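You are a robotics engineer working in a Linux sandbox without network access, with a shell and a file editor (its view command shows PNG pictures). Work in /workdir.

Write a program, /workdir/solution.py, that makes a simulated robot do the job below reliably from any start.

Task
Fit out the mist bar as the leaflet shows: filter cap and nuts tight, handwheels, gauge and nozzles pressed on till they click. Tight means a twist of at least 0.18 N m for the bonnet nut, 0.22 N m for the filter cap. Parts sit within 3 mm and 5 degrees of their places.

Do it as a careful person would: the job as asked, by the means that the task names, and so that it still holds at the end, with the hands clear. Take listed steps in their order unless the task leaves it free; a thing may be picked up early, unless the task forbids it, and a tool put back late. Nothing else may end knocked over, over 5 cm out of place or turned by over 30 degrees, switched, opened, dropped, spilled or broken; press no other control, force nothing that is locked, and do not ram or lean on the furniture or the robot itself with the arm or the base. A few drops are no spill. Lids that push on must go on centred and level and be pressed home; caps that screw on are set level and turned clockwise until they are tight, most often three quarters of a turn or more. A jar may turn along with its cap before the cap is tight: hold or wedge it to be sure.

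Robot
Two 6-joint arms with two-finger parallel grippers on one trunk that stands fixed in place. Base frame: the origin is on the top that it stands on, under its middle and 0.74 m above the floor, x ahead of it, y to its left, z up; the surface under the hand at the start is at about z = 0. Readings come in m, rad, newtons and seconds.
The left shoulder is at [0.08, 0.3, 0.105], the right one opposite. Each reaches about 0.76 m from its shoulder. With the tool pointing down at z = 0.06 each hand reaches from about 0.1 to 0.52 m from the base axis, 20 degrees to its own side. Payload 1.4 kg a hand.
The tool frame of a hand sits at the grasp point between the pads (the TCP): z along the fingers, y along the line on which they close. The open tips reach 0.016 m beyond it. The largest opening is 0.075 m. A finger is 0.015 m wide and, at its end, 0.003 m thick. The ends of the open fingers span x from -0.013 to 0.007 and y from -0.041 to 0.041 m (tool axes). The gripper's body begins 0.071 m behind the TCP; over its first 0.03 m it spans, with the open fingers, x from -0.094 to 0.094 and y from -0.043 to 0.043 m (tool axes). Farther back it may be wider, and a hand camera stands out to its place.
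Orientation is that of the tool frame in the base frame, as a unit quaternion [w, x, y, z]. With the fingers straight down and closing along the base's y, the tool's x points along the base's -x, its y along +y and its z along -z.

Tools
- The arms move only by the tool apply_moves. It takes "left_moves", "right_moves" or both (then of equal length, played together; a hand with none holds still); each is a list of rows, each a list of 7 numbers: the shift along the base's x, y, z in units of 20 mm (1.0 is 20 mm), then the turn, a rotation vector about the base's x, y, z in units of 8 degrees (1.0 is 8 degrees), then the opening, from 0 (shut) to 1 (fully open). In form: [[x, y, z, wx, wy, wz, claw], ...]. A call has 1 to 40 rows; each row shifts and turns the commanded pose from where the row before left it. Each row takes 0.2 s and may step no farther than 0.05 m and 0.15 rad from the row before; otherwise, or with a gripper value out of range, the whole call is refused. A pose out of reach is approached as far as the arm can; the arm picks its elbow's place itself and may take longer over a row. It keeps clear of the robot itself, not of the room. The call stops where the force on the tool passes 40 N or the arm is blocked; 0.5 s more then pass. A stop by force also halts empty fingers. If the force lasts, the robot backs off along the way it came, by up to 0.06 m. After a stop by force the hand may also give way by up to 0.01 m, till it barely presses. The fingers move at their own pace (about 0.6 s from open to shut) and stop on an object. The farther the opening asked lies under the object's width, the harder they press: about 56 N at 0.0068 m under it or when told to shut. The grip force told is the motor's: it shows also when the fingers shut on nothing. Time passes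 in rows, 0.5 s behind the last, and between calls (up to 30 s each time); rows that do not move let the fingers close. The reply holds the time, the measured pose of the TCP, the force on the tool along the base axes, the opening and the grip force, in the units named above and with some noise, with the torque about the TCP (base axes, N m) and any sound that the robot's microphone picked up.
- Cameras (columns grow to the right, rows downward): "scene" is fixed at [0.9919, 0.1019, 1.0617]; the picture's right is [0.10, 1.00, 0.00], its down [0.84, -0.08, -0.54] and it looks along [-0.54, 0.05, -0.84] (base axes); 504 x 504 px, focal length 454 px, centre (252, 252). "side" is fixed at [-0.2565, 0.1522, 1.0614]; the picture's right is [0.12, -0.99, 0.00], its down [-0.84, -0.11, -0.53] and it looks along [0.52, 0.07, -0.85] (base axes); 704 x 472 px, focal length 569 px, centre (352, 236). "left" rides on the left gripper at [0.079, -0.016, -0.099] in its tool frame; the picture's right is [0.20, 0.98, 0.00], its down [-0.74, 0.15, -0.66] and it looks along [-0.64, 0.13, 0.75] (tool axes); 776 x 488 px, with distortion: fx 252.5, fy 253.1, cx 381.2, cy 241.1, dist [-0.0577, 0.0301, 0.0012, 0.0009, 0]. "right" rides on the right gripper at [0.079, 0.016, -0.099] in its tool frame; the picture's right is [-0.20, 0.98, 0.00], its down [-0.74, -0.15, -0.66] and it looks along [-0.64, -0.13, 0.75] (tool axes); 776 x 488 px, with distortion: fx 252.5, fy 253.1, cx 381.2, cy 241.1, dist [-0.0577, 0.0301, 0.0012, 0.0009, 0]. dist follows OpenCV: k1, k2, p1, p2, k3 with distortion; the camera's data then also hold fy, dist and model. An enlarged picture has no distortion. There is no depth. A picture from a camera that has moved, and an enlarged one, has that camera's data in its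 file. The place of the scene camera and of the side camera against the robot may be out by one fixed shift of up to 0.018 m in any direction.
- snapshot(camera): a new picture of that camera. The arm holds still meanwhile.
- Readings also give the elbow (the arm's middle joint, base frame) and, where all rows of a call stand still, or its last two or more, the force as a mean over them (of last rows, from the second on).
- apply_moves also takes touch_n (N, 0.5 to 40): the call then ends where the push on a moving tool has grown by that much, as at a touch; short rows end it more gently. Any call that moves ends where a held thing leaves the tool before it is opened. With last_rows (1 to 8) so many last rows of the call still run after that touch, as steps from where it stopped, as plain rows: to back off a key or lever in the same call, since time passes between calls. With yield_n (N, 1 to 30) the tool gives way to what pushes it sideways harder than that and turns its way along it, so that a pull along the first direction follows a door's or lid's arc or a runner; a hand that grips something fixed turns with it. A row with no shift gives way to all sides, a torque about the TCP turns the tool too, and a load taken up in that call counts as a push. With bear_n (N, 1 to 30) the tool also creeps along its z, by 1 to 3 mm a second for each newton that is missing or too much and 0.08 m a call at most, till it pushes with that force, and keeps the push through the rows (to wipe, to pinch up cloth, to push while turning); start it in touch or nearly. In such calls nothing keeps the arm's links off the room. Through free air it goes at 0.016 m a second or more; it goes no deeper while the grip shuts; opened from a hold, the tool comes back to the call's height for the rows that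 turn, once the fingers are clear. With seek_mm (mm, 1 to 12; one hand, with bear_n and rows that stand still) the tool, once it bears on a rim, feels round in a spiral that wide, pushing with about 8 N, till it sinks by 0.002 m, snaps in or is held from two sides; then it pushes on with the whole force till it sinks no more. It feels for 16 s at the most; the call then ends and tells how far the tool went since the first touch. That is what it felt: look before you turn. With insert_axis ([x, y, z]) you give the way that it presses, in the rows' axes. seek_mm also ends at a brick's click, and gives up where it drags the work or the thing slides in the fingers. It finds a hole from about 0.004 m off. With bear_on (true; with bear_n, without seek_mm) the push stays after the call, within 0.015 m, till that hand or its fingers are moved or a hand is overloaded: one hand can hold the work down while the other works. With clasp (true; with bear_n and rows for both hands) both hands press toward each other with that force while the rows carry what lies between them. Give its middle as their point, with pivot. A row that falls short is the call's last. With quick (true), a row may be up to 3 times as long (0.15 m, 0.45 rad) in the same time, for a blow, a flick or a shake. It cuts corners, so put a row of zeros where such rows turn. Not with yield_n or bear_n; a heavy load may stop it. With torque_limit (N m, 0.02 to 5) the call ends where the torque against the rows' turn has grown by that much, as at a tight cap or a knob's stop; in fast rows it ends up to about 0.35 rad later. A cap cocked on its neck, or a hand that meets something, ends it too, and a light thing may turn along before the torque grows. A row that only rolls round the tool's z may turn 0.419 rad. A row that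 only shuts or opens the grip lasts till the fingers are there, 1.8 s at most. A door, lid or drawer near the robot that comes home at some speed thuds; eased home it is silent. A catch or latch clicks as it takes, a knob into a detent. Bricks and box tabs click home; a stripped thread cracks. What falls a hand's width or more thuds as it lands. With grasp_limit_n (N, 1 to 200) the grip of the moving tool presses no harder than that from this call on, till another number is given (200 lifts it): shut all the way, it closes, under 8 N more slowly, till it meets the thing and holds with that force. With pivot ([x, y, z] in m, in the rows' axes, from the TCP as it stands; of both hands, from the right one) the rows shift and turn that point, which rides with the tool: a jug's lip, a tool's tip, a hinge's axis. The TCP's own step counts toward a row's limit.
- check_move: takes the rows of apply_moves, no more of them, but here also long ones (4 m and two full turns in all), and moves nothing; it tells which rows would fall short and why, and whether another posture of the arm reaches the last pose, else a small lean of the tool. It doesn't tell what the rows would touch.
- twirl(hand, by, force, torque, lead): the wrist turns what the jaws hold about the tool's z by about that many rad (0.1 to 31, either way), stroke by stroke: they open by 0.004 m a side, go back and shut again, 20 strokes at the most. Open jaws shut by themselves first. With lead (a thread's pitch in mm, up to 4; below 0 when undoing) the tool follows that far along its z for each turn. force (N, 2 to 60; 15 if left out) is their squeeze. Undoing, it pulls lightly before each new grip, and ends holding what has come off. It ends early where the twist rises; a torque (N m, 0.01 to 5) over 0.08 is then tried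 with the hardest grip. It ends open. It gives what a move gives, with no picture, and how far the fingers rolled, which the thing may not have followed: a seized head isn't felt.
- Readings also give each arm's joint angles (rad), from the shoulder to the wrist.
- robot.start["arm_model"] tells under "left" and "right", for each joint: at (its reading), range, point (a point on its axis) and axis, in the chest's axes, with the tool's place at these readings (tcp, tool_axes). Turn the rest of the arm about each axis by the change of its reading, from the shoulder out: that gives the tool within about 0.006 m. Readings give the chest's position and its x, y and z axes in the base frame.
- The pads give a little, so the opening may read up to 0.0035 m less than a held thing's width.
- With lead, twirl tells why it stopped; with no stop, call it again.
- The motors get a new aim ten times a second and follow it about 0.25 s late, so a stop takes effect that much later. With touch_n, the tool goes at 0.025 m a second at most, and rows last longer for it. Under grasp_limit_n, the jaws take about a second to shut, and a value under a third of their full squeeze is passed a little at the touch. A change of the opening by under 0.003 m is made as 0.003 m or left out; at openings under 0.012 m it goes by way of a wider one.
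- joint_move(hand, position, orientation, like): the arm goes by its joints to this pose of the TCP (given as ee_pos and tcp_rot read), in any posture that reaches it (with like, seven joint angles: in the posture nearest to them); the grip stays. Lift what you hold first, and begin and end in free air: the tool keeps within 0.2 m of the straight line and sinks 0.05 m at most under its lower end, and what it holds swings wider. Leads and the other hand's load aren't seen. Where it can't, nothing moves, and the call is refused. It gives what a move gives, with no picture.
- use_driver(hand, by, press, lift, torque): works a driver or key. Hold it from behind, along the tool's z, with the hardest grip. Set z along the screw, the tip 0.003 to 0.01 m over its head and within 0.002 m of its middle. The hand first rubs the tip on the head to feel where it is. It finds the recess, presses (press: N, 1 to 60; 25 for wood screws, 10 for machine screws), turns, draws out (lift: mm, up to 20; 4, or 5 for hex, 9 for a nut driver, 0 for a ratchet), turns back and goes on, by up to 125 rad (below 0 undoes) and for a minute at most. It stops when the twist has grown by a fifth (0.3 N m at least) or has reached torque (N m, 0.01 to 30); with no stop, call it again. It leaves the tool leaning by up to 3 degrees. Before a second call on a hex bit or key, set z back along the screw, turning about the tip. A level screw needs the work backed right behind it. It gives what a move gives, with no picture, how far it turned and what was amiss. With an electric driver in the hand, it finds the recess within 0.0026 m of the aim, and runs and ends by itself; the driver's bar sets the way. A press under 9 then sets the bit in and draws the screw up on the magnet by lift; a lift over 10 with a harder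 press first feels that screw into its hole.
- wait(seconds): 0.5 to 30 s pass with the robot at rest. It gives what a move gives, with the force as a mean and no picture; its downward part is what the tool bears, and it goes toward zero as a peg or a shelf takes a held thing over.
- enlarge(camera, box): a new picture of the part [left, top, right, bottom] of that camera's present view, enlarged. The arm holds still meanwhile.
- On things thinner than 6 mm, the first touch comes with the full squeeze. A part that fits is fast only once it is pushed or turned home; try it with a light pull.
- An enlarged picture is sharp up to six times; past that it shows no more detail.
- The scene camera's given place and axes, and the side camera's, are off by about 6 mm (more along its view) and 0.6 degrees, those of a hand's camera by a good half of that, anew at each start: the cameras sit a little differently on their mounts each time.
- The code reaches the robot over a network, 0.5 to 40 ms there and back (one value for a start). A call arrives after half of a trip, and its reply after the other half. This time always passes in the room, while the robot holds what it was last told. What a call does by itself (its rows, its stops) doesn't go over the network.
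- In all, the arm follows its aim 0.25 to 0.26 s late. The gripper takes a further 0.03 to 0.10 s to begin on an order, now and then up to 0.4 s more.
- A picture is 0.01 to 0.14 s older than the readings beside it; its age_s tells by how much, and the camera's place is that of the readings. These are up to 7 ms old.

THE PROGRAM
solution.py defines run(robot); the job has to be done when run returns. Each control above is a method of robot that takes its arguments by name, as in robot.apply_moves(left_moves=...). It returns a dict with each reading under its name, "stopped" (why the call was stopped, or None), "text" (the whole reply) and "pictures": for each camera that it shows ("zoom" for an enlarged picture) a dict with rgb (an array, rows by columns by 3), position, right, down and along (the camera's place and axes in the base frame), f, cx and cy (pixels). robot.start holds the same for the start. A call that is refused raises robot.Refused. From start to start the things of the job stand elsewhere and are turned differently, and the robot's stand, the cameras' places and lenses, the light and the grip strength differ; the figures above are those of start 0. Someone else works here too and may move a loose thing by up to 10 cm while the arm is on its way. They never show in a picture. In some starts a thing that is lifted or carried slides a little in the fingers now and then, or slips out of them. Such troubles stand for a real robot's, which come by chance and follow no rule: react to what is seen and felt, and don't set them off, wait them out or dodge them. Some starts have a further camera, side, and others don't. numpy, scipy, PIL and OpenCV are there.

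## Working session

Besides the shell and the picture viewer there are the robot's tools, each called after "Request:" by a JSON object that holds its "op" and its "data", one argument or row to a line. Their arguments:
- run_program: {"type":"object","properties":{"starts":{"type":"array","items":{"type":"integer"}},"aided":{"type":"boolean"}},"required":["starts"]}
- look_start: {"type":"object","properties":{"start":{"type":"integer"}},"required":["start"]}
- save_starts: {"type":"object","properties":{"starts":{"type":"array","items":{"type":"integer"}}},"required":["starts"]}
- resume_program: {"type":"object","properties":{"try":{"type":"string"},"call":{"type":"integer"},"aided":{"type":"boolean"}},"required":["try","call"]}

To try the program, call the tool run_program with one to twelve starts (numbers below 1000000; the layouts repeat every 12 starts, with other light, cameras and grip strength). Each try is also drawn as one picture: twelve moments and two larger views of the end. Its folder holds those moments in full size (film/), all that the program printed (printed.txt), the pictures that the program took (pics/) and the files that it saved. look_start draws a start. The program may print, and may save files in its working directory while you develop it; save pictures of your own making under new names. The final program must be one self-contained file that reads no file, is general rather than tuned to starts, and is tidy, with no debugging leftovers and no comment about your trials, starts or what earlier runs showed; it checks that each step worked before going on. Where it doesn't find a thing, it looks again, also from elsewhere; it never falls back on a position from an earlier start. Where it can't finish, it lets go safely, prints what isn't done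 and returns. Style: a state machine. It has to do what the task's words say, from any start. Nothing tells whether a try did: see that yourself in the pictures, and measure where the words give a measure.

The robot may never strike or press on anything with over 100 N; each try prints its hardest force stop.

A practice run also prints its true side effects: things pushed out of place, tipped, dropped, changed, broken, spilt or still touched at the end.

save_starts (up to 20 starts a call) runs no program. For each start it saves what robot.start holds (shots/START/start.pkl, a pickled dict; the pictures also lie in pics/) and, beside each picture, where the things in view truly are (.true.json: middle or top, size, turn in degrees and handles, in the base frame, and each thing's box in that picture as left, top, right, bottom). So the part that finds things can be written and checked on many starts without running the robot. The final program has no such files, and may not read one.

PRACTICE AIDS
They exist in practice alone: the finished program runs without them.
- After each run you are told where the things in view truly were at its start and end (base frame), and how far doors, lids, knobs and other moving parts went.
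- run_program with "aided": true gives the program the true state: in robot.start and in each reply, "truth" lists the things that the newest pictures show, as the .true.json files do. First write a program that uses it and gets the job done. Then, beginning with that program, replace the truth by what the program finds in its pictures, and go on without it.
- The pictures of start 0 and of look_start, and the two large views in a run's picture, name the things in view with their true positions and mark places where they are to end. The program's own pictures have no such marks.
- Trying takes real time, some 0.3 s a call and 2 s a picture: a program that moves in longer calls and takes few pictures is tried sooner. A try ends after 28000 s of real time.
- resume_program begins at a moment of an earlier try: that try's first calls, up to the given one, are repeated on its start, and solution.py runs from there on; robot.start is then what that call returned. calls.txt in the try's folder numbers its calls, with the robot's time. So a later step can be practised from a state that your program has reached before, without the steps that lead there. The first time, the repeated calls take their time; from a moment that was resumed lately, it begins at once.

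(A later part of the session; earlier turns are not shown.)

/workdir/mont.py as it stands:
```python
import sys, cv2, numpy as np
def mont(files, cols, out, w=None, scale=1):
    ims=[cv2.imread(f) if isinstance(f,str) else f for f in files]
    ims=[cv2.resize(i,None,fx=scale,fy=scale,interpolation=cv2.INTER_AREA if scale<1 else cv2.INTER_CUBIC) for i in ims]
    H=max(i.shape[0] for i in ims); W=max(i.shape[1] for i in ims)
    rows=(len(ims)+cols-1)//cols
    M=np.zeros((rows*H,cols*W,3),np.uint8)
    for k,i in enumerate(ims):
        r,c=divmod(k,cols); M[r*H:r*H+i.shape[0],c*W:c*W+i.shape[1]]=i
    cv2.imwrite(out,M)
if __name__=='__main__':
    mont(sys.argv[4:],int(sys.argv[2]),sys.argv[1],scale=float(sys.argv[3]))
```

```bash
cd /workdir; cat src/i_plan.py; cat src/j_grasp.py
```

```text
# ---------------------------------------------------------------- routes

PARKED = np.array([0, -0.72, 1.85, 1.44, 0, 0])
STAND_GUARD = obstacles_of(Body(STAND[:2], np.eye(4)), 3 * MM) + obstacles_of(Body(STAND[2:], np.eye(4)), 0.014)


def foot_guard(side):
    """The room round an arm's foot that the robot keeps its hands out of."""
    foot = frame(None, shoulder(side) * [1, 1, 0])
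    return [Obstacle(foot, (0.031, 0.108, 0.053)), Obstacle(foot, (0.037, 0.101, 0.02), 3 * MM), Obstacle(foot, (0, 0.093), 0.058)]


def arm_guard(side, joints):
    """The room round one arm, and round the stand, that the other arm keeps out of."""
    links = link_poses(side, joints)
    bodies = [Body(PALM + WRIST + fingers(OPEN), links[-1])] + [Body(solids, links[i]) for i, solids in LIMBS]
    return [obstacle for body in bodies for obstacle in obstacles_of(body, 0.03)] + STAND_GUARD + foot_guard(side)


PARKED_GUARDS = {side: arm_guard(side, PARKED) for side in SIDES}


class Room:
    """What one arm has to keep clear of, and by what share it may cut into the usual margins."""

    def __init__(self, scene, arm, leave_out=(), slack=0.0):
        self.scene, self.arm, self.side, self.slack = scene, arm, arm.side, slack
        other = scene.other(arm)
        self.other_now, self.other_parked = arm_guard(other.side, other.joints), PARKED_GUARDS[other.side]
        self.foot = foot_guard(arm.side)
        bar = scene.bar
        self.things = obstacles_of(Body(BAR, bar)) + obstacles_of(Body(HOSE + WALL, bar), 3 * MM)
        for thing in scene.fitted:
            self.things += [] if thing in leave_out else obstacles_of(Body(thing.solids, bar @ thing.pose))
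        for thing in scene.loose:
            self.things += [] if thing in leave_out else obstacles_of(thing, 0.6 * thing.blur + 2 * MM * (thing.kind is LEAFLET))
        if not scene.all_of(LEAFLET):
            self.things += obstacles_of(Body(LEAFLET.solids, bar @ at_mm(40, 150)), 0.04) + obstacles_of(Body(LEAFLET.solids, bar @ at_mm(40, 220)), 0.06)

    def from_robot(self, joints, tool_balls, other):
        """The clearance between the hand and the rest of the robot, which goes by its readings."""
        joints = joints - self.arm.bias(0)
        links = link_poses(self.side, joints)
        hand = placed(links[-1], tool_balls)
        local = (hand[..., :3] - links[1][..., None, :3, 3]) @ links[1][..., :3, :3]
        local[..., 2] -= np.clip(local[..., 2], 0, 0.26)
        own = (np.linalg.norm(local + [7 * MM, 0, 0], axis=-1) - hand[..., 3] - 0.047).min(-1)
        return np.minimum(own, np.minimum(clearance(hand, self.foot, 0.05), clearance(arm_balls(self.side, joints, tool_balls), other, 0.05)))

    def clear(self, joints, tool_balls):
        """The clearance of each set of joint angles from things, and its height over the table."""
        balls = arm_balls(self.side, joints, tool_balls)
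        return (np.minimum(clearance(balls, self.things), self.from_robot(joints, tool_balls, self.other_now) + 8 * MM),
                height_over_table(balls[..., :len(tool_balls), :]) - self.scene.floor)

    def tool_balls(self):
        arm = self.arm
        balls = hand_balls(self.side, max(arm.gap, arm.opening))
        return np.r_[balls, placed(arm.held.in_tool, part_balls(arm.held.kind))] if arm.held else balls

    def route(self, start, goal):
        """Joint angles to pass on a free way between two sets of them, or None."""
        balls, chance = self.tool_balls(), np.random.default_rng(0)
        ends = np.array([start, goal])
        spare, places = np.minimum(*self.clear(ends, balls)), tool_pose(self.side, ends)[:, :3, 3]

        def free(a, b, widening):
            joints = np.linspace(a, b, 2 + int(np.abs(b - a) @ [40, 40, 35, 20, 15, 10]))
            away = np.linalg.norm(tool_pose(self.side, joints)[:, None, :3, 3] - places, axis=-1)
            needed = np.minimum((spare - 1.5 * MM + widening * np.maximum(away - 0.01, 0)).min(1), 0.022)
            return (np.minimum(*self.clear(joints, balls)) > needed).all()

        def way_out(end, attempt):
            if attempt == 0:
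                return self.arm.solve(self.arm.raised(tool_pose(self.side, end), 0.06))[0]
            if attempt < 5:
                return end - [0, 0.12 * attempt, 0, 0, 0, 0]
            return (end + (PARKED - end) * [0, 1, 1, 1, 1, 1] * chance.uniform(0, 0.9)
                    + chance.normal([0, -0.1, -0.15, 0, 0, 0], [0.2, 0.15, 0.3, 0.2, 0.2, 0.3]))

        if free(start, goal, 0.17):
            return [goal]
        exits = [[[start]], [[goal]]]
        for widening, attempt in itertools.product((0.17, 0.08, 0.02), range(40)):
            for found, others in zip(exits, exits[::-1]):
                stem = found[min(attempt % 2, len(found) - 1)]
                way = stem + [np.clip(way_out(stem[-1], attempt), LOWEST + 0.08, HIGHEST - 0.08)]
                if free(*way[-2:], widening):
                    found.append(way)
                    for other in others[:1] + others[1:][-3:]:
                        if free(way[-1], other[-1], widening):
                            return (way + other[::-1] if found is exits[0] else other + way[::-1])[1:]
        return None

    def permits(self, *legs):
        """Tells whether the arm may follow some legs. Near its own body the robot is asked."""
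        return self.from_robot(self.arm.rows_of(legs), self.tool_balls(), self.other_now).min() > 0.03 or self.arm.reaches(*legs)

    def travel(self, goal, onward=(), **options):
        """Takes the arm to joint angles by a free way, if it may go on from there along some legs. Tells whether it got there."""
        legs = [(via, FAST) for via in self.route(self.arm.joints, goal) or ()]
        return bool(legs) and self.permits(*legs, *onward) and self.arm.follow(*legs, **options)

    def outlooks(self, chance, count=400):
        """Postures, high and clear of everything, from which the hand may look at the table."""
        joints = chance.uniform([-1.7, -0.6, 0.6, 0.6, -0.7, -1.9], [1.7, 1.0, 2.3, 1.45, 0.7, 1.9], (count, 6))
        joints = joints[tool_pose(self.side, joints)[:, 2, 2] < -0.45]
        beside, height = self.clear(joints, self.tool_balls())
        return joints[(beside > 0.028) & (height > 0.025) & (height + self.scene.floor > 0.1)]

    def camera_view(self, joints):
        return View(self.arm.lens, tool_pose(self.side, joints) @ self.arm.camera_in_tool())


# ---------------------------------------------------------------- grasps

PAD = np.array([(6.5, 15.5), (-6.5, 15.5), (-29.6, -12.6), (6.5, -12.6)]) * MM
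CORNER, TIP = np.array([6.5, 0, 15.5]) * MM, np.array([0, 0, 15.5]) * MM
SPINS = np.arange(36) * 10 * DEG
RISE, DEEPEST = 0.035, 0.0125
RING_WALL, RING_MIDDLE, RING_OPENING = 4.6 * MM, 25.4 * MM, 8 * MM


class Grasps:
    """Ways to hold a kind: its pose in the tool, the width and the point at which it is pinched, the tool's tilt against
    its axis, and a cost. Each is made from a tilt, a height on the part, a depth in the fingers and a spin."""

    def __init__(self, found):
        self.in_tool, self.width, self.pinch, self.ways, self.cost = map(np.array, zip(*found))
        self.tilt = self.ways[:, 0]

    @property
    def endwise(self):
        return abs(self.in_tool[0, 1, 2]) > 0.75

    def only(self, in_tool):
        """The one grasp that the hand has on a part."""
        twin = copy.copy(self)
        twin.in_tool, twin.pinch, twin.ways = in_tool[None], np.zeros((1, 3)), np.zeros((1, 4))
        twin.tilt = np.arccos(-in_tool[2:3, 2].clip(-1, 1))
        return twin

    def tools(self, skew):
        """The tool's pose against the part for each grasp and spin. With a skew the fingers come at a slant, and
        turn the part into line as they close."""
        pinch = frames(np.eye(3), self.pinch)
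        slants = frames(turns(0, np.where(self.pinch[:, 1] > 0, -skew, skew)), np.zeros(3))
        return frames(turns(2, SPINS + self.ways[:, 3:]), np.zeros(3)) @ (pinch @ slants @ np.linalg.inv(self.in_tool @ pinch))[:, None]


def by_wall():
    """The ring keeps round when its wall is pinched between the corners of the pads."""
    for tilt, side in itertools.product(np.r_[0:30:10, 30:76:3] * DEG, (1, -1)):
        rot = rot_y(math.pi + tilt)
        centre = CORNER + [0, side * RING_MIDDLE, 0] - rot @ [max(0.012 * (tilt - 45 * DEG), -6.5 * MM), 0, 0.5 * MM]
        yield frame(rot, centre), RING_WALL, (0, -side * RING_MIDDLE, 3 * MM), (tilt, 0, 0, 0), min((tilt / DEG - 45) ** 2 / 100, 6)


def across():
    """Gripped from outside the ring can't be carried, as it gives, but it can be turned on the neck."""
    for tilt in np.arange(-60, 61, 7.5) * DEG:
        in_tool = frame(rot_y(math.pi + tilt), (-2 * MM, 0, 9 * MM)) @ frame(None, -RING.middle)
        yield in_tool, 2 * RING.radius, RING.middle, (tilt, 0, 0, 0), 0.0


def by_ends():
    """A standing cartridge that is too far off for level fingers is pinched between its top and the underside of its collar."""
    for tilt, slant, spin, side in itertools.product(np.arange(-30, 31, 5) * DEG, np.array([62, 65, 68]) * DEG, (0, 5 * DEG), (1, -1)):
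        across, collar = np.array([0, side * math.cos(slant), math.sin(slant)]), np.array([0, -side * 11.3, 25.6]) * MM
        width = (np.array([0, side * 5, 57.5]) * MM - collar) @ across
        pinch = collar + across * width / 2
        in_tool = frame(rot_y(math.pi + tilt) @ rot_x(-side * slant), (0, 0, 0.012)) @ frame(None, -pinch)
        yield in_tool, width, pinch, (tilt, 0, 0, spin), 2 + (tilt / (20 * DEG)) ** 2 + (slant - 62 * DEG) / (4 * DEG)


def by_side(kind, ways):
    """Grasps across a round stretch; they cost more as the touch gets shorter and nearer to the fingertips."""
    own, edges = obstacles_of(Body(kind.solids, np.eye(4))), np.roll(PAD, -1, 0) - PAD
    for radius, low, high in kind.holds:
        wider = [drum for drum in own if drum.half[0] > radius + 1.5 * MM]
        lines = np.array([[(x, 0, z) for z in np.arange(low + 0.25 * MM, high, 0.5 * MM)] for x in (-2 * MM, 0, 2 * MM)])
        hand = hand_balls("left", 2 * radius)
        for way in ways[(ways[:, 1] > low) & (ways[:, 1] <= high) & (ways[:, 2] <= DEEPEST)]:
            tilt, height, depth, _ = way
            in_tool = frame(rot_y(math.pi + tilt), (0, 0, depth)) @ frame(None, (0, 0, -height))
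            x, _, z = carry(in_tool, lines).T[..., None]
            touch = ((z - PAD[:, 1]) * edges[:, 0] > (x - PAD[:, 0]) * edges[:, 1]).all(-1).sum(0).min() * 0.5 * MM
            balls = placed(inverse(in_tool), hand)
            if touch >= min(7 * MM, 0.7 * (high - low)) and clearance(balls, wider) > 2 * MM < clearance(balls[2 * len(FINGER_BALLS):], own):
                cost = 3 * (1 - min(touch / min(0.018, high - low), 1)) + np.interp(depth, (0.008, 0.011, DEEPEST), (0, 0.4, 1.9))
                yield in_tool, 2 * radius, height * UP, way, cost


@functools.cache
def grasps_of(kind):
    """The usual grasps on a kind."""
    if kind is RING:
        return Grasps(by_wall())
    heights = np.concatenate([np.linspace(low + 2 * MM, high, 3 + int((high - low) / 0.012)) for _, low, high in kind.holds])
    return Grasps(by_side(kind, np.array(list(itertools.product(np.arange(-180, 180, 7.5) * DEG, heights, (0.008, 0.011, DEEPEST), [0])))))


def shortfall(value, least, enough, slack=0.0):
    """A cost of 0 for a value that is enough, rising to 1 at the least, and endless more than some slack beyond that."""
    share = np.maximum(enough - value, 0) / (enough - least)
    return np.where(share > 1 + slack, np.inf, share ** 2)


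def levelled(pose):
    """The same pose of a turned part, spun so that its y is level."""
    across = np.cross(UP, pose[:3, 2]) if abs(pose[2, 2]) < 0.95 else np.cross(pose[:3, 2], [1, 0, 0])
    return frame(np.c_[np.cross(unit(across), pose[:3, 2]), unit(across), pose[:3, 2]], pose[:3, 3])


def tool_costs(room, tools, opening, rise, wanted=True, touching=False, closing=0.0, taking=False):
    """What it costs to bring the hand straight down to each of some poses: endless where it can't be done.
    Where the fingertips are meant to touch, only the rest of the hand has to be clear. A fingertip may stand
    on the table if it lifts off as the fingers close by so much. To take a part, the hand may lean on its way."""
    costs, hand = np.full(tools.shape[:-2], np.inf), hand_balls(room.side, opening)
    short = functools.partial(shortfall, slack=room.slack)
    index = np.nonzero((tools[..., 2, 2] < -0.1) & wanted)
    low, inside = room.arm.solve(tools[index])
    high, above = room.arm.solve(room.arm.raised(tools[index], rise) if taking else frame(None, rise * UP) @ tools[index])
    cost = 3 * short(np.minimum(inside, above + 0.01), 0.03, 0.15)
    for tool, weight in room.arm.failures:
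        cost += weight * np.exp(-np.linalg.norm((tools[index] - tool)[:, :3] * [1, 1, 1, 15], axis=(1, 2)) ** 2 / 0.3)
    live = np.flatnonzero(np.isfinite(cost))
    tips = hand[:, 2] > -0.008
    heights = tools[index][live, 2, :3] @ hand[:, :3].T + tools[index][live, 2, 3:] - hand[:, 3]
    lowest = heights[:, tips].min(1) + touching
    cost[live] += 3 * (lowest < 0) + 1.5 * short(lowest + np.abs(tools[index][live, 2, 1]) * np.broadcast_to(closing, costs.shape)[index][live] / 2, 0, 3 * MM)
    cost[live] += 2 * short(heights[:, ~tips].min(1), 2.5 * MM, 8 * MM)
    for joints in (low, high):
        live = np.flatnonzero(np.isfinite(cost))
        if len(live) and not touching:
            cost[live] += 4 * short(clearance(placed(tool_pose(room.side, joints[live]), hand[tips]), room.things, 6 * MM), 0.5 * MM, 6 * MM)
        live = np.flatnonzero(np.isfinite(cost))
        if len(live):
            cost[live] += 4 * short(clearance(arm_balls(room.side, joints[live], hand[~tips]), room.things, 0.012), 2.5 * MM, 0.012)
    live = np.flatnonzero(np.isfinite(cost))
    if len(live):
        spare = room.from_robot(low[live], hand, room.other_parked)
        cost[live] += 4 * short(spare, -3 * MM, 0.015) + 1.5 * np.maximum(7 - spare / MM, 0)
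    costs[index] = cost
    return costs


class Station:
    """A pose of a part at which an arm takes it or lets it go, and the cost of each grasp and spin there."""

    def __init__(self, room, kind, pose, spare, rise=RISE, wanted=None, skew=0.0, grasps=None, taking=False):
        self.arm, self.grasps, self.pose, self.skew = room.arm, grasps or grasps_of(kind), levelled(pose), skew
        if room.arm.held:
            self.grasps = self.grasps.only(room.arm.held.in_tool)
        self.by_wall = self.grasps.width[0] == RING_WALL
        self.opening = ring_opening(skew) if self.by_wall else OPEN if self.grasps.endwise else min(2 * kind.radius + spare, OPEN)
        self.tools, self.rise, self.taking = self.pose @ self.grasps.tools(skew), rise, taking
        self.closing = (self.opening - self.grasps.width[:len(self.tools), None]) * (abs(pose[2, 2]) < 0.7 and not room.arm.held)
        self.costs = self.costs_at(room, kind, self.pose, self.tools, self.closing, True if wanted is None else wanted[:, None])
        self.costs += 6 * self.tools[..., 2, 1] ** 2

    def costs_at(self, room, kind, pose, tools, closing, wanted=True):
        if (self.skew or self.opening < 2 * kind.radius + 5 * MM) and not self.by_wall:
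            room = copy.copy(room)
            room.things = room.things + obstacles_of(Body(kind.solids, pose))
        return tool_costs(room, tools, self.opening, self.rise, wanted, self.by_wall, closing, self.taking)

    @property
    def best(self):
        return self.costs.min(1)

    @property
    def least(self):
        return (self.best + self.grasps.cost).min()

    def tool(self, grasp):
        return self.tools[grasp, np.argmin(self.costs[grasp])]

    def allows(self, scene, thing, tool, grasp):
        """Tells whether the hand still has room, or nearly, to come down to a pose by a thing."""
        tools = frames(np.eye(3), np.outer([0, 1, 2], MM * UP)) @ tool
        return np.isfinite(self.costs_at(Room(scene, self.arm, [thing], 0.55), thing.kind, thing.pose, tools, self.closing[grasp, 0])).any()


def ring_opening(skew):
    """The opening round the ring's wall. At a slant it is such that the lower finger stands on the rack."""
    return 2 * (0.011 - 2.5 * MM * math.cos(skew)) / math.sin(skew) - 6 * MM if skew else RING_OPENING


def hidden(room, tools, point, radius):
    """How much (0 to 1) other things hide a point from the hand's camera; those within a radius of it don't count."""
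    way = (tools @ room.arm.camera_in_tool())[..., :3, 3] - point
    shares = np.minimum(np.arange(radius, 0.14, 0.008) / np.linalg.norm(way[..., :2], axis=-1)[..., None], 1)
    points = point + way[..., None, :] * shares[..., None]
    return np.clip(0.5 - clearance(np.concatenate([points, np.zeros(points.shape[:-1] + (1,))], -1), room.things, 6 * MM) / 0.012, 0, 1)


def sight_costs(room, tools, seat):
    """What it costs that the hand's camera sees the post of a seat from low down or past the held part, or either of them
    past other things."""
    heights = np.array([min(seat.entry, 0.06) - 5 * MM, seat.entry + 5 * MM + seat.kind.middle[2]]) - seat.home
    post, part = carry(room.scene.bar @ seat.pose, np.outer(heights, UP))
    way = (tools @ room.arm.camera_in_tool())[..., :3, 3] - post
    slope = np.interp(np.arctan2(way[..., 2], np.linalg.norm(way[..., :2], axis=-1)) / DEG, (20, 45, 66, 78), (4, 0, 0, 8))
    return 4 * hidden(room, tools, post, 0.036) + 5 * hidden(room, tools, part, 0.036) + slope * (seat.kind is not RING)


def seat_station(room, seat, wanted=None):
    """The station at a seat. There the tool should stand steeply, see well, and for a thread have room to turn clockwise."""
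    lowest = seat.entry + 2 * MM if seat.kind is RING else seat.home
    pose = shifted(room.scene.bar @ seat.pose, (lowest - seat.home) * UP)
    station = Station(room, seat.kind, pose, 0.012 if seat.fixing == "screw" else 0.008, seat.over - lowest + 0.012, wanted)
    station.costs += 2.5 * station.grasps.tilt[:, None] ** 2
    if seat.fixing == "screw":
        ahead = np.cumprod([np.roll(station.costs < 9, step, 1) for step in range(13)], 0)
        station.costs = station.costs + 5 * shortfall((ahead.sum(0) - 1) * SPINS[1], 25 * DEG, 120 * DEG)
    live = np.isfinite(station.costs)
    if live.any() and seat.fixing == "press":
        joints = room.arm.solve(station.tools[live])[0]
        strained = joints + torques_for(room.side, joints, pushing(pose[:3, 3], 24)) / STIFFNESS
        station.costs[live] += 30 * np.maximum(0.03 - room.arm.inside(strained), 0)
        station.costs += 24 * np.maximum(np.abs(station.grasps.tilt[:, None]) - 45 * DEG, 0)
    if live.any():
        station.costs[live] += sight_costs(room, frame(None, (seat.entry + 5 * MM - lowest) * UP) @ station.tools[live], seat)
    return station


class Move:
    """A part, and the grasp with which one arm takes it from one station to another (a seat, or a place on the table)."""

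    def __init__(self, thing, pick, put, seat=None):
        self.thing, self.arm, self.pick, self.put, self.seat = thing, pick.arm, pick, put, seat
        costs = pick.best + put.best + pick.grasps.cost
        self.grasp, self.parallax = np.argmin(costs), np.zeros(3)
        self.cost = costs[self.grasp] + 3 * (thing.sightings == 0)


def pick_option(room, thing, slant=None, grasps=None):
    """A station at which a part lies: the usual one, or one where the fingers open less widely or come at a slant."""
    kind, skew = thing.kind, slant or 0.0
    spare = 0.013 if slant is None else 0.01 + 0.04 * abs(skew) if skew else 0.006 - 2 * (kind.radius - kind.holds[:, 0].max())
    station = Station(room, kind, thing.pose, spare, skew=skew, grasps=grasps, taking=True)
    station.costs += 0 if slant is None else 3 + abs(skew) / ((24 if thing.lying else 12) * DEG) if skew else 2
    live = np.isfinite(station.costs)
    if live.any():
        station.costs[live] += 5 * hidden(room, room.arm.raised(station.tools[live], RISE), thing.middle, 0.02)
    return station


def most_skew(thing):
    """How far the closing fingers can be relied on to turn a part into line."""
    return (28 if thing.kind.height < 3 * thing.kind.radius else 60 if thing.lying else 15) * DEG


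def refined(room, thing, station):
    """A station that is bred from another, which may be short of room, by varying its best grasp ever more finely."""
    chance, loose = np.random.default_rng(0), Room(room.scene, room.arm, [thing], 2.0)
    for spread in np.geomspace(1.5, 0.2, 16):
        way = station.grasps.ways[np.argmin(station.best + station.grasps.cost)]
        ways = np.r_[[way], way + spread * chance.normal(0, [5 * DEG, 3 * MM, 1.5 * MM, 4 * DEG], (50, 4))]
        slant = np.clip(station.skew + spread * chance.normal(0, 5 * DEG), -most_skew(thing), most_skew(thing)) if station.skew else 0.0
        station = min(station, pick_option(loose, thing, slant, Grasps(by_side(thing.kind, ways))), key=lambda option: option.least)
    return pick_option(Room(room.scene, room.arm, [thing], 0.4), thing, station.skew, station.grasps)


def pick_station(scene, arm, thing):
    """The station at which a part is taken best. The harder it is to get at, the more ways are tried."""
    room, kind = Room(scene, arm, [thing]), thing.kind
    options = [pick_option(room, thing)]
    if (options[0].best < 1).mean() < 0.2 and kind is not RING:
        options.append(pick_option(room, thing, 0.0))
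    best = min(options, key=lambda station: -np.exp(-station.best / 2).sum())
    if best.least < 7 or norm(thing.middle - shoulder(arm.side)) > 0.82:
        return best
    if kind is RING:
        return min(best, pick_option(room, thing, 45 * DEG), key=lambda station: station.least)
    if kind is CARTRIDGE and not thing.lying:
        best = min(best, pick_option(Room(scene, arm, [thing], 0.4), thing, grasps=Grasps(by_ends())), key=lambda station: station.least)
    loose, slants = Room(scene, arm, [thing], 2.0), np.arange(12 * DEG, most_skew(thing) + DEG, 12 * DEG)
    for group in ([0.0], slants, -slants):
        start = min((pick_option(loose, thing, slant) for slant in group), key=lambda station: station.least)
        if start.least < 2 * best.least:
            best = min(best, refined(room, thing, start), key=lambda station: station.least)
    return best


def free_places(scene, thing, rests, chance, count):
    """Poses in which a part could be laid on a clear, well seen bit of the table, the handiest first."""
    cells = carry(scene.bar, CELLS[(scene.unseen < 0.3) & (from_edge(CELLS) > 0.15)]) * [1, 1, 0]
    taken = Room(scene, scene.arms[0], [thing]).things + PARKED_GUARDS["left"] + PARKED_GUARDS["right"]
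    taken += [obstacles_of(Body(EASEL, leaflet.pose), 0.03)[0] for leaflet in scene.all_of(LEAFLET)]
    space = clearance(np.c_[cells + [0, 0, 0.015], np.zeros(len(cells))][:, None], taken, 0.1) - thing.kind.reach
    out = np.array([np.linalg.norm(cells[:, :2] - shoulder(side)[:2], axis=1) for side in SIDES])
    handy = (space > 0.02) & (np.abs(out - 0.39).min(0) < 0.13) & (out.min(0) > 0.2) & (cells[:, 0] > 0.12)
    costs = 3 * shortfall(space, 0, 0.06) + 3 * np.linalg.norm(cells - thing.middle, axis=1) + chance.uniform(0, 1.5, len(cells))
    for index in itertools.islice(itertools.cycle(np.flatnonzero(handy)[np.argsort(costs[handy])][:count]), count):
        rest = rests[chance.integers(len(rests))]
        yield frame(rot_z(chance.uniform(-math.pi, math.pi)), cells[index]) @ frame(None, -carry(rest, thing.kind.middle) * [1, 1, 0]) @ rest, costs[index] / 2


def handy_rests(thing):
    """The ways in which a part is laid down on its way: upright, or on its side if it is long or isn't upright yet."""
    kind = thing.kind
    return [rest for rest in kind.rests if rest[2, 2] > 0.9 or rest[2, 2] > -0.5 and (thing.pose[2, 2] < 0.7 or kind.height > 5 * kind.radius)]


def picks_of(scene, things):
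    """The things and the stations at which they can be taken, the easiest first."""
    picks = [(thing, pick_station(scene, arm, thing)) for thing in things for arm in scene.arms]
    return sorted(((thing, pick) for thing, pick in picks if np.isfinite(pick.best).any()), key=lambda pair: pair[1].least)


def relays(scene, thing, pick, puts, chance, later):
    """Moves to places on the table, each with the cost of going on from there, in a later scene, to one of some stations."""
    for pose, cost in free_places(scene, thing, handy_rests(thing), chance, 48):
        move = Move(thing, pick, Station(Room(scene, pick.arm, [thing]), thing.kind, pose, 0.012, wanted=np.isfinite(pick.best), grasps=pick.grasps))
        if np.isfinite(move.cost):
            laid = Thing(thing.kind, pose, 1)
            onward = [Move(laid, Station(Room(later, put.arm, [thing]), thing.kind, pose, 0.013, wanted=np.isfinite(put.best)), put) for put in puts]
            move.cost += cost + 3 + min([next_move.cost for next_move in onward] + [30])
            yield move


def cheapest(moves, enough=11):
    """The first of some moves that is cheap enough, or else the cheapest that can be made."""
    best = None
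    for move in moves:
        best = move if move.cost < (best.cost if best else np.inf) else best
        if move.cost < enough:
            break
    return best


def plan_move(scene, seat, chance):
    """The best move that brings a part to a seat, or to a place from which that can be done."""
    on_it = [thing for thing in scene.all_of(seat.kind) if norm((thing.middle - (scene.bar @ seat.pose)[:3, 3])[:2]) < 0.03]
    puts = [seat_station(Room(scene, arm, on_it), seat) for arm in scene.arms]
    puts = [put for put in puts if np.isfinite(put.best).any()]
    picks = picks_of(scene, on_it or scene.all_of(seat.kind)) if puts else []
    direct = [Move(thing, pick, put, seat) for thing, pick in picks for put in puts if put.arm is pick.arm and put.grasps is pick.grasps]
    return cheapest(itertools.chain(sorted(direct, key=lambda move: move.cost),
                                    *(relays(scene, thing, pick, puts, chance, scene) for thing, pick in picks[:2])))


def levelling(bar, ring):
    """The motion that turns a cocked ring level, or nearly, just under the rim, with its low side drawn up against the neck."""
    lean, rim = ring.pose[:3, 2] * [1, 1, 0], carry(bar @ NECK.pose, (NECK.entry - NECK.home - 3.5 * MM) * UP)
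    turn = rot_vec(np.cross(lean, UP) * min(1, 21 * DEG / (norm(lean) + 1e-9)))
    return frame(turn, rim - 2.5 * MM * lean / max(norm(lean), 0.25)) @ frame(None, -ring.middle)


def plan_levelling(scene, seat):
    """A move that seats a ring which has stayed on the rim, or None."""
    moves = []
    for ring, arm in itertools.product(scene.all_of(RING), scene.arms):
        if seat is NECK and norm(ring.middle - carry(scene.bar @ seat.pose, 0.02 * UP)) < 0.025:
            room = Room(scene, arm, [ring])
            station = Station(room, RING, ring.pose, 0.012, grasps=Grasps(across()))
            level = levelling(scene.bar, ring) @ station.tools
            station.costs += 150 * station.tools[..., 2, 1] ** 2 + tool_costs(room, level, station.opening, RISE)
            station.costs += sight_costs(room, frame(None, RISE * UP) @ station.tools, seat) + 3 * (station.tools[..., 2, 2] + 0.9) ** 2
            moves.append(Move(ring, station, station, seat))
    return cheapest(moves, 0)


def effort(scene, thing):
    """What the easiest grasp on a thing costs."""
    return min((pick.least for _, pick in picks_of(scene, [thing])), default=np.inf)


def plan_relay(scene, thing, chance, later):
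    """The best move that lays a part down in a handier place."""
    seat = next(seat for seats in STEPS for seat in seats if seat.kind is thing.kind)
    puts = [seat_station(Room(later, arm), seat) for arm in scene.arms]
    return cheapest(move for _, pick in picks_of(scene, [thing]) for move in relays(scene, thing, pick, puts, chance, later))


def without_parts(scene):
    bare = copy.copy(scene)
    bare.loose = [thing for thing in scene.loose if thing.kind in FIXTURES]
    return bare


def plan_rescue(scene, thing, chance):
    """A move that takes a part out from where the parts on the bar would later hem it in, or None if there is no need."""
    step, own = next((index, seat) for index, seats in enumerate(STEPS) for seat in seats if seat.kind is thing.kind)
    later = without_parts(scene)
    later.fitted = [Thing(seat.kind, seat.pose) for seats in STEPS[:step + 1] for seat in seats if seat is not own]
    then = effort(later, thing)
    return None if then < 6 or then <= effort(scene, thing) + 1.2 else plan_relay(scene, thing, chance, later)


def plan_clearing(scene, kind, chance):
    """A move that takes another part out of the way of the hand that would grasp one of a kind, or None."""
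    for thing, pick in picks_of(without_parts(scene), scene.all_of(kind)):
        hand = placed(pick.tool(np.argmin(pick.best + pick.grasps.cost)), hand_balls(pick.arm.side, pick.opening))
        for other in scene.loose:
            if other.kind in PARTS and other is not thing and clearance(hand, obstacles_of(other)) < 8 * MM:
                if move := plan_relay(scene, other, chance, scene):
                    return move
    return None
```

```bash
cd /workdir; cat src/c_models.py; cat dev/t141.py; cat dev/t145.py; cat dev/ed.py; cat dev/resume.py; cat dev/batch_stub.py; cat build.py
```

```text
# ---------------------------------------------------------------- the things of the job (sizes in mm)

class Kind:
    """A kind of loose thing: its shape, how many there are, the hue by which it is spotted and half the width of
    that spot, and the poses in which it rests on a level top."""

    def __init__(self, name, solids, count, hue, spot, rests, spacing):
        self.name, self.solids, self.count, self.rests = name, solids, count, rests
        self.hue, self.spot = HUES.index(hue), spot * MM
        self.skin = Skin(solids, spacing * MM)
        self.middle = (self.skin.points.min(0) + self.skin.points.max(0)) / 2
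        self.reach = float(np.linalg.norm(self.skin.points - self.middle, axis=1).max())


class PartKind(Kind):
    """A turned part. `holds` are the round stretches (radius, from, to) by which it is gripped. Each of its `rests`, the
    usual one first, is the tilt of its axis and the height of its foot. In its `leans` it rests only against a prop."""

    def __init__(self, name, outline, count, hue, spot, holds, rests):
        shape = Lathe(outline)
        self.radius, self.height = shape.rz.max(0)
        self.holds = np.array(holds) * MM
        super().__init__(name, [shape], count, hue, spot, [frame(rot_y(tilt * DEG), (0, 0, height * MM)) for tilt, height in rests],
                         1.6 + self.radius / MM / 6)
        tilts = [frame(rot_y(tilt * DEG)) for tilt in range(18, 180, 18) if all(abs(tilt - rest) > 12 for rest, _ in rests)]
        self.leans = [shifted(pose, -carry(pose, self.skin.points)[:, 2].min() * UP) for pose in tilts]


def nozzle(colour):
    outline = [(0, 0, "black"), (3.9, 0), (4.9, 1), (4.9, 14.6), (7.9, 14.6), (7.9, 18.5), (5.8, 21.2), (5.8, 59.6, colour), (10, 59.6),
               (10, 72.8), (5, 79), (2.1, 79, "brass"), (2.1, 80.4), (0, 80.4)]
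    return PartKind(colour + " nozzle", outline, 2, colour, 8, [(5.8, 22, 59), (10, 59.6, 72.8)], [(87.4, 7.3), (0, 0)])


SCREEN = PartKind("filter screen", [
    (0, 0, "yellow"), (15, 0), (15.4, 0.5), (15.4, 6.8), (14.6, 6.8, "mesh"), (14.6, 55.3, "yellow"), (15.4, 55.3), (15.4, 61.5),
    (15, 62), (11.3, 62, "brass bore"), (11.3, 55, "bore"), (11.3, 20), (0, 20)], 1, "yellow", 4, [(15.3, 0, 62)], [(0, 0), (90, 15.4)])
RING = PartKind("sealing ring", [
    (23.3, 0, "green side"), (27, 0), (27.5, 0.5), (27.5, 5.5, "green"), (27, 6), (23.3, 6, "green side"), (23.3, 0)],
    1, "green", 2.6, [], [(0, 0)])
CAP = PartKind("filter cap", [(22, 0, "black"), (27.2, 0), (27.2, 31), (26, 35.4, "black top"), (20.3, 38.4), (0, 38.4)],
               1, "dark", 22, [(27.2, 0, 31)], [(0, 0), (180, 38.4), (90, 27.2)])
CARTRIDGE = PartKind("cartridge", [
    (0, 0, "steel"), (7, 0), (8, 1), (8, 6.3, "rubber"), (8, 8.2, "steel"), (8, 18.2, "rubber"), (8, 20.1, "steel"), (8, 25.6, "brass"),
    (11.3, 25.6), (11.3, 28.7), (5.9, 28.7), (5.9, 56.7), (4.6, 58), (0, 58)], 4, "yellow", 7, [(5.9, 29, 57), (8, 1, 25)], [(0, 0), (82.6, 7.9)])
NUT = PartKind("bonnet nut", [(13, 0, "black"), (18.1, 0), (18.1, 15, "black top"), (17.1, 16), (6.6, 16, "black"), (6.6, 12), (13, 12), (13, 0)],
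               4, "dark", 10, [(18.1, 0, 15)], [(0, 0), (180, 16), (90, 18.1)])
WHEEL = PartKind("handwheel", [(6, 0, "red side"), (19, 0), (19, 12.7, "red"), (17.1, 15), (8, 15, "white"), (0, 15)],
                 4, "red", 7, [(19, 0, 12.7)], [(0, 0), (180, 15), (90, 19)])
GAUGE = PartKind("gauge", [
    (0, 0, "brass"), (3.8, 0), (4.8, 1), (4.8, 15.5), (7.4, 15.5), (7.4, 29.5, "chrome back"), (20.8, 29.5, "chrome"), (20.8, 45.4),
    (18.4, 46.8, "white"), (0, 46.8)], 1, "white", 9, [(20.8, 29.5, 45.4)], [(0, 0), (180, 46.8), (61, 4), (90, 20.8)])
BLUE, ORANGE = nozzle("blue"), nozzle("orange")

FILTER_AT, GAUGE_AT = (-135, 0), (-67, 0)
VALVES_AT = [(70 * i, 0) for i in range(4)]
NOZZLES_AT = [((70 * i, 66), kind) for i, kind in enumerate((BLUE, ORANGE, ORANGE, BLUE))]


class Seat:
    """Where a part goes: its place on the bar, the heights of its foot at which it clears what stands there, enters
    and is home, and whether it is laid in, pressed or screwed."""

    def __init__(self, kind, at, over, entry, home, fixing):
        self.kind, self.pose, self.fixing = kind, at_mm(*at, home), fixing
        self.over, self.entry, self.home = over * MM, entry * MM, home * MM


STEPS = [[Seat(SCREEN, FILTER_AT, 85.7, 85.7, 40.2, "lay")], [Seat(RING, FILTER_AT, 102.5, 85.7, 66.2, "lay")],
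         [Seat(CAP, FILTER_AT, 102.5, 85.7, 72, "screw")], [Seat(CARTRIDGE, at, 65.7, 65.7, 40.5, "lay") for at in VALVES_AT],
         [Seat(NUT, at, 98.7, 86.7, 57, "screw") for at in VALVES_AT], [Seat(WHEEL, at, 98.7, 98.7, 88.8, "press") for at in VALVES_AT],
         [Seat(GAUGE, GAUGE_AT, 55.7, 55.7, 40.5, "press")], [Seat(kind, at, 49.7, 49.7, 35.3, "press") for at, kind in NOZZLES_AT]]


def post(at, body, shoulder_z, neck, top, bore, depth, paint="grey"):
    inner = "bore" if paint == "grey" else paint + " bore"
    return Lathe([(0, 11.3, "grey"), (body, 11.3), (body, shoulder_z - 0.6), (body - 0.6, shoulder_z), (neck, shoulder_z + 0.01, paint),
                  (neck, top - 0.6), (neck - 0.6, top), (bore + 1.3, top), (bore, top - 1.3, inner), (bore, top - depth),
                  (0, top - depth)], at_mm(*at))


BAR = [block((-179.5, 249.5), (-40, 94), (0, 11.3), "plate"), rod(11.3, (-135, 0, 23.8), (235, 0, 23.8), "grey"),
       post(FILTER_AT, 27.7, 66.2, 21.5, 85.7, 16.3, 45.5), post(GAUGE_AT, 12.7, 40.7, 11, 55.7, 5.3, 15.5, "brass"),
       *(post(at, 16.7, 52.2, 12.4, 65.7, 8.4, 25) for at in VALVES_AT),
       *(post(at, 11.7, 33.7, 11, 49.7, 5.3, 14.5, kind.name.split()[0]) for at, kind in NOZZLES_AT),
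       *(rod(7.3, (x, 10, 22), (x, 66, 22), "grey") for x, _ in VALVES_AT)]
HOSE = [rod(9, a, b, "hose") for a, b in itertools.pairwise(
    [(-135, 20, 23.5), (-137, 65, 22), (-152, 100, 16), (-196, 155, 9), (-215, 220, 9), (-222, 340, 9), (-222, 440, 9)])]
BENCH = np.array([(-650, -410), (730, 430)]) * MM
WALL = [block((-900, 1000), (480, 560), (0, 900), "unknown"), block((-900, -765), (-900, 560), (0, 900), "unknown")]
BAR_SKIN = Skin(BAR, 14 * MM)
SHEET = Hull(list(itertools.product((-208, 208), (0, 4), (0, 298))), "paper", frame(rot_x(-30.2 * DEG), (0, 0, 7 * MM)))
EASEL = [block((-214, 214), (10, 200), (-10, 100), "unknown")]
LEAFLET = Kind("leaflet", [SHEET], 1, "white", 25, [np.eye(4)], 18)
LEAFLET.skin.paint[:] = PAINT["white"]  # its drawings may be of any hue, but only the white tells where it is
BIG_RACK = Kind("big rack", [block((-94, 94), (-55, 55), (0, 24), "wood")], 1, "wood", 22, [np.eye(4)], 9)
PEG = Lathe([(0, 20, "wood side"), (25, 20), (25, 28), (18.8, 28), (18.8, 33, "wood"), (17.8, 34), (0, 34)], at_mm(30, 0))
SMALL_RACK = Kind("ring rack", [block((-70, 70), (-31, 31), (0, 20), "wood"), PEG], 1, "wood", 18, [np.eye(4)], 7)
RACKS, PEG_STEP = (BIG_RACK, SMALL_RACK), 28 * MM
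FIXTURES = (LEAFLET, *RACKS)
PARTS = (WHEEL, BLUE, ORANGE, SCREEN, CARTRIDGE, GAUGE, RING, CAP, NUT)

STAND = [rod(54, (0, 0, 0), (0, 0, 60), "unknown"), rod(40, (0, 0, 60), (0, 0, 110), "unknown"), rod(22, (0, 0, 100), (-325, 0, 1000), "unknown")]
ARM_FOOT = [block((-37, 37), (-101, 101), (0, 20), "unknown"), rod(40, (0, 0, 20), (0, 0, 105), "unknown")]
LIMBS = ((1, [rod(46, (0, 0, -35), (0, 0, 300), "unknown")]), (2, [rod(42, (-55, 0, -20), (-60, 0, 280), "unknown")]))
WRIST = [rod(60, (-35, 0, -260), (-35, 0, -70), "unknown"), rod(18, (0, 0, -115), (100, 0, -108), "unknown")]

FINGER_CUTS = ((14.2, 5.6, -6.5, -0.1, 2.9), (-12.6, 5.7, -29.6, 0.7, 7.7), (-56, 6.1, -66.9, 3.5, 25.6))
FINGERS = [(side, [(x, side * y, z) for z, front, back, inner, outer in FINGER_CUTS[k:k + 2] for x in (front, back) for y in (inner, outer)])
           for side in (1, -1) for k in (0, 1)]
PALM = [block((-97, 10), (-70, 70), (-95, -55), "unknown"), block((-97, 0), (-50, 50), (-150, -95), "unknown")]


def fingers(gap):
    return [Hull(corners, "finger", frame(None, (0, side * gap / 2, 0))) for side, corners in FINGERS]
"""replay of the search for an astray part: t141 KIND RUN:a:b ...  (each picture on its own)"""
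from pv import *
kind=globals()[sys.argv[1]]; ims=[]
for case in sys.argv[2:]:
  run,a,b=case.split(':')
  for n,job,v in views(run,int(a),int(b)):
    sc=job.scene
    for arm in sc.arms: arm.held=None
    sc.astray.add(kind); sc.loose=[t for t in sc.loose if t.kind is not kind]
    sc.see_bar(v); t0=time.time(); keep=list(sc.loose); sc.notice(v); found=sc.all_of(kind); sc.loose=keep
    if found: print(run,n,round(time.time()-t0,1),[(np.round(t.middle*1e3),np.round(t.pose[:3,2],2),round(t.blur*1e3,1)) for t in found])
    for t in found:
        im=draw(v,[t],sc.robot_in(v),scale=2); c=(v.project(t.middle)[0][0]*2).astype(int); r=int(np.clip(1.5*kind.reach*v.f*2/norm(t.middle-v.pose[:3,3]),30,500))
        im=cv2.resize(cv2.getRectSubPix(im,(2*r,2*r),(float(c[0]),float(c[1]))),(200,200),interpolation=cv2.INTER_AREA); cv2.putText(im,f'{run[-3:]} {n} {np.degrees(np.arccos(t.pose[2,2])):.0f}',(4,16),0,.5,(0,0,255),2); ims.append(im)
ims+= [np.zeros_like(ims[0])]*(-len(ims)%9)
cv2.imwrite('/workdir/v/m.png',np.vstack([np.hstack(ims[i:i+9]) for i in range(0,len(ims),9)]))
from pv import *
import lib
lib.note=lambda *a: print(*[np.round(x,2) if isinstance(x,(float,np.ndarray)) else x for x in a]) if 'ranked' in a[0] else 0
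kind=globals()[sys.argv[1]]; run=sys.argv[2]; ns=list(map(int,sys.argv[3:]))
for n,job,v in views(run,ns[0],ns[-1]):
    sc=job.scene
    for arm in sc.arms: arm.held=None
    sc.astray.add(kind); sc.loose=[t for t in sc.loose if t.kind is not kind]
    sc.see_bar(v)
    if n in ns: print('--',n); keep=list(sc.loose); sc.notice(v); sc.loose=keep
import glob
def sub(key,old,new,count=1):
    path=glob.glob(f'/workdir/src/{key}*.py')[0] if len(key)<3 else key
    s=open(path).read(); assert old in s,(path,old[:70]); open(path,'w').write(s.replace(old,new,count))
def redo(key,start,end,new):
    """replaces from the text start up to (not including) the text end"""
    path=glob.glob(f'/workdir/src/{key}*.py')[0]; s=open(path).read(); i=s.index(start); j=s.index(end,i+len(start)) if end else len(s); open(path,'w').write(s[:i]+new+s[j:])
"""go(robot,[(checkpoint, first state or None, stop)...]): picks the checkpoint whose readings match robot.start"""
from drive import *
def go(robot,cases):
    def gap(c):
        job=ckpt.load('/workdir/runs/'+c[0],None)[0]
        return min(norm(np.subtract(a.reply[a.side+'_ee_pos'],robot.start[a.side+'_ee_pos'])) if a.side+'_ee_pos' in robot.start else 9 for a in job.scene.arms) if 0 else sum(norm(np.subtract(a.reply[a.side+'_ee_pos'],robot.start[a.side+'_ee_pos'])) for a in job.scene.arms if a.side+'_ee_pos' in robot.start)
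    path,first,stop=min(cases,key=gap) if 'left_ee_pos' in robot.start else cases[0]
    print(path); drive(robot,resume='/workdir/runs/'+path,setup=first if callable(first) else lambda job:first,stop=stop)
def fitted(kind,n=1,limit=400):
    t=[]
    def stop(job,name):
        if DBG.spy.t: t.append(DBG.spy.t)
        return sum(x.kind is kind for x in job.scene.fitted)>=n or t and t[-1]-t[0]>limit
    return stop
def afresh(left):
    """setup for a try without checkpoints: everything counts as fitted but the seats STEPS[i][j] in left"""
    def setup(job):
        keep=[STEPS[i][j] for i,j in left]
        job.scene.fitted=[Thing(s.kind,s.pose) for step in STEPS for s in step if s not in keep]
        job.todo=[[s for s in step if s in keep] for step in STEPS]
    return setup
def restart(robot,key,lift=None):
    """gives a resumed robot a full start again; prints the true things whose name holds key"""
    r=robot.wait(seconds=0.5); r['pictures']={}
    for side in SIDES:
        s=robot.snapshot(camera=side); r['pictures'][side]=s['pictures'][side]
        T=s.get('truth') or []; T=T.get('things',[]) if isinstance(T,dict) else T
        print(side,r[side+'_ee_pos'],r[side+'_tcp_rot'],r[side+'_finger_gap'],r[side+'_joint angles'],[(t.get('centre'),t.get('yaw')) for t in T if key in t['name']])
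    if lift:
        robot.apply_moves(**{lift+'_moves':[[-0.2,0,1,0,0,0,0.4]]*7}); return restart(robot,key)
    robot.start=r
def adrift(setup):
    def both(job):
        setup(job)
        for a in job.scene.arms: a.adrift=True
    return both
import sys; sys.path.insert(0,'/workdir/dev')
from drive import *
def run(robot): drive(robot,stop=lambda job,name: DBG.spy.t>4000)
"""Concatenates src/*.py into one file without the debug lines."""
import glob,sys,re
text=''.join(open(f).read() for f in sorted(glob.glob('/workdir/src/*.py')))
text=''.join(l for l in text.splitlines(True) if not l.rstrip().endswith('#D'))
text=re.sub(r'\n{4,}','\n\n\n',text).rstrip()+'\n'
out=sys.argv[1] if len(sys.argv)>1 else '/workdir/solution.py'
open(out,'w').write(text); compile(text,out,'exec'); print(out,len(text.splitlines()),'lines')
```

```bash
cd /workdir/dev; cat pv.py; ls ../runs | tail -20; time python t145.py GAUGE 058_start95 1071 1073 1075 1081
```

```text
"""Views of a run from its pics/ folder and checkpoints: at(run, n) -> job, view (the picture taken at call n)"""
from t23 import *
import json,re,glob
from mont import mont
def job_at(run,n,after=True):
    fs=sorted(glob.glob(f'/workdir/runs/{run}/c*.pkl')); ns=[int(re.search(r'c(\d+)_',f).group(1)) for f in fs]
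    k=min(m for m in ns if m>=n) if after else max(m for m in ns if m<=n)
    return ckpt.load([f for f,m in zip(fs,ns) if m==k][0],Fake)[0]
def pic_near(run,pose):
    best=None
    for f in sorted(glob.glob(f'/workdir/runs/{run}/pics/*_zoom.json')):
        j=json.load(open(f)); d=norm(np.array(j['position'])-pose[:3,3])+.1*norm(np.array(j['along'])-pose[:3,2])
        if best is None or d<best[0]-1e-9: best=(d,f,j)
    return best
def pics_of(run): return sorted(glob.glob(f'/workdir/runs/{run}/pics/*_zoom.png'))
def at(run,n):
    """the checkpoint must be at the same posture as the picture"""
    job=job_at(run,n); arm=job.move.arm; sc=job.scene
    shot_=cv2.resize(cv2.imread(sorted(glob.glob(f'/workdir/runs/{run}/s{n:04d}_*.jpg'))[0]),(97,61),interpolation=cv2.INTER_AREA).astype(float)
    raw=tool_pose(arm.side,arm.read)@arm.mount; c=[]
    for f in pics_of(run):
        j=json.load(open(f[:-3]+'json'))
        if norm(np.array(j['position'])-raw[:3,3])<.04: c.append((np.abs(cv2.resize(cv2.imread(f),(97,61),interpolation=cv2.INTER_AREA)-shot_).mean(),f,j))
    _,f,j=min(c,key=lambda x:x[0]); j['rgb']=cv2.imread(f)[:,:,::-1]
    v=View(j,arm.camera((arm.read,arm.lag))@(inverse(raw)@picture_pose(j) if norm(np.array(j['position'])-raw[:3,3])>.001 else np.eye(4))); v.arm,v.reading,v.gap,v.zoom=arm,(arm.read,arm.lag),arm.gap,j['f']/253; v.other_joints=sc.other(arm).joints; v.note=str(n)
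    return job,v
def draw(v,bodies,others=(),gamma=1.,scale=1,all_=False):
    im=(255*(v.picture['rgb'][:,:,::-1]/255.)**gamma).astype(np.uint8); im=cv2.resize(im,None,fx=scale,fy=scale,interpolation=cv2.INTER_CUBIC)
    for b in bodies:
        px=v.project(contours_of(b,v.pose[:3,3])[0])[0] if all_ else Outline(v,b,list(others),7.0).pixels
        for p in px: cv2.circle(im,tuple(int(x) for x in ((p+.5)*scale-.5)*8),7,(255,0,255),-1,cv2.LINE_AA,3)
    cv2.putText(im,v.note,(4,16),0,.6,(0,0,255),2); return im
def views(run,first,last,job=None):
    """replays the readings from the checkpoint at or before `first`, and yields (call, job, view) for each enlarge up to `last`"""
    fs=sorted(glob.glob(f'/workdir/runs/{run}/c*.pkl')); k,f=max((int(re.search(r'c(\d+)_',f).group(1)),f) for f in fs if int(re.search(r'c(\d+)_',f).group(1))<first or f==fs[0])
    job=job or ckpt.load(f,Fake)[0]; sc=job.scene
    log=pickle.load(open(f'/workdir/runs/{run}/log.pkl','rb'))['log']
    pics=sorted(glob.glob(f'/workdir/runs/{run}/pics/*_zoom.json'),key=lambda f:int(re.search(r'(\d+)_zoom',f).group(1)))
    zooms=[e['n'] for e in log if e['name']=='enlarge']; pics=dict(zip(zooms[::-1],pics[::-1]))
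    for e in log:
        if not k<e['n']<=last: continue
        if e['name'] in('apply_moves','joint_move'):
            side=e['args'].get('hand') or ('left' if 'left_moves' in e['args'] else 'right')
            next(a for a in sc.arms if a.side==side).take(e['r'])
        if e['name']=='enlarge' and e['n']>=first:
            arm=next(a for a in sc.arms if a.side==e['args']['camera']); j=json.load(open(pics[e['n']])); j['rgb']=cv2.imread(pics[e['n']][:-4]+'png')[:,:,::-1].copy()
            v=View(j,arm.camera((arm.read,arm.lag))); box=e['args']['box']
            v.arm,v.reading,v.gap,v.zoom=arm,(arm.read,arm.lag),arm.gap,776/(box[2]-box[0]); v.other_joints=sc.other(arm).joints; v.note=str(e['n'])
            yield e['n'],job,v
058_start84
058_start85
058_start86
058_start95
059_start84
060_start86
061_start85
062_start95
063_start100
063_start101
063_start102
063_start103
063_start104
063_start105
063_start106
063_start107
063_start96
063_start97
063_start98
063_start99
-- 1071
   ranked gauge [ 179.53 -113.39   21.29] [ -0.08   0.05 100.  ] 0.45 -34.71 0.35
   ranked gauge [ 190.53 -102.26   15.34] [-54.78 -68.22  48.43] 0.51 374.64 1.51
-- 1073
   ranked gauge [ 194.14 -103.71   15.34] [-67.37 -55.92  48.32] 0.43 365.25 1.43
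-- 1075
   ranked gauge [ 163.31 -112.34   15.34] [-24.27  84.04  48.45] 0.43 294.22 1.43
-- 1081
   ranked gauge [ 171.09 -121.98   23.4 ] [  0.17  -0.01 100.  ] 0.63 668.37 1.44
   ranked gauge [ 177.67 -146.35   15.34] [-4.58 87.25 48.65] 0.53 782.04 1.47
real	0m4.905s
user	0m4.739s
sys	0m0.125s
```

```bash
cd /workdir/dev; python t141.py GAUGE 058_start95:1069:1085
```

```text
058_start95 1071 0.6 [(array([ 191., -102.,   15.]), array([-0.55, -0.68,  0.48]), np.float64(2.3))]
058_start95 1073 1.0 [(array([ 194., -104.,   15.]), array([-0.68, -0.55,  0.48]), np.float64(1.8))]
058_start95 1075 1.0 [(array([ 163., -112.,   15.]), array([-0.25,  0.84,  0.48]), np.float64(3.4))]
058_start95 1081 0.8 [(array([ 178., -146.,   15.]), array([-0.05,  0.87,  0.49]), np.float64(1.4))]
```

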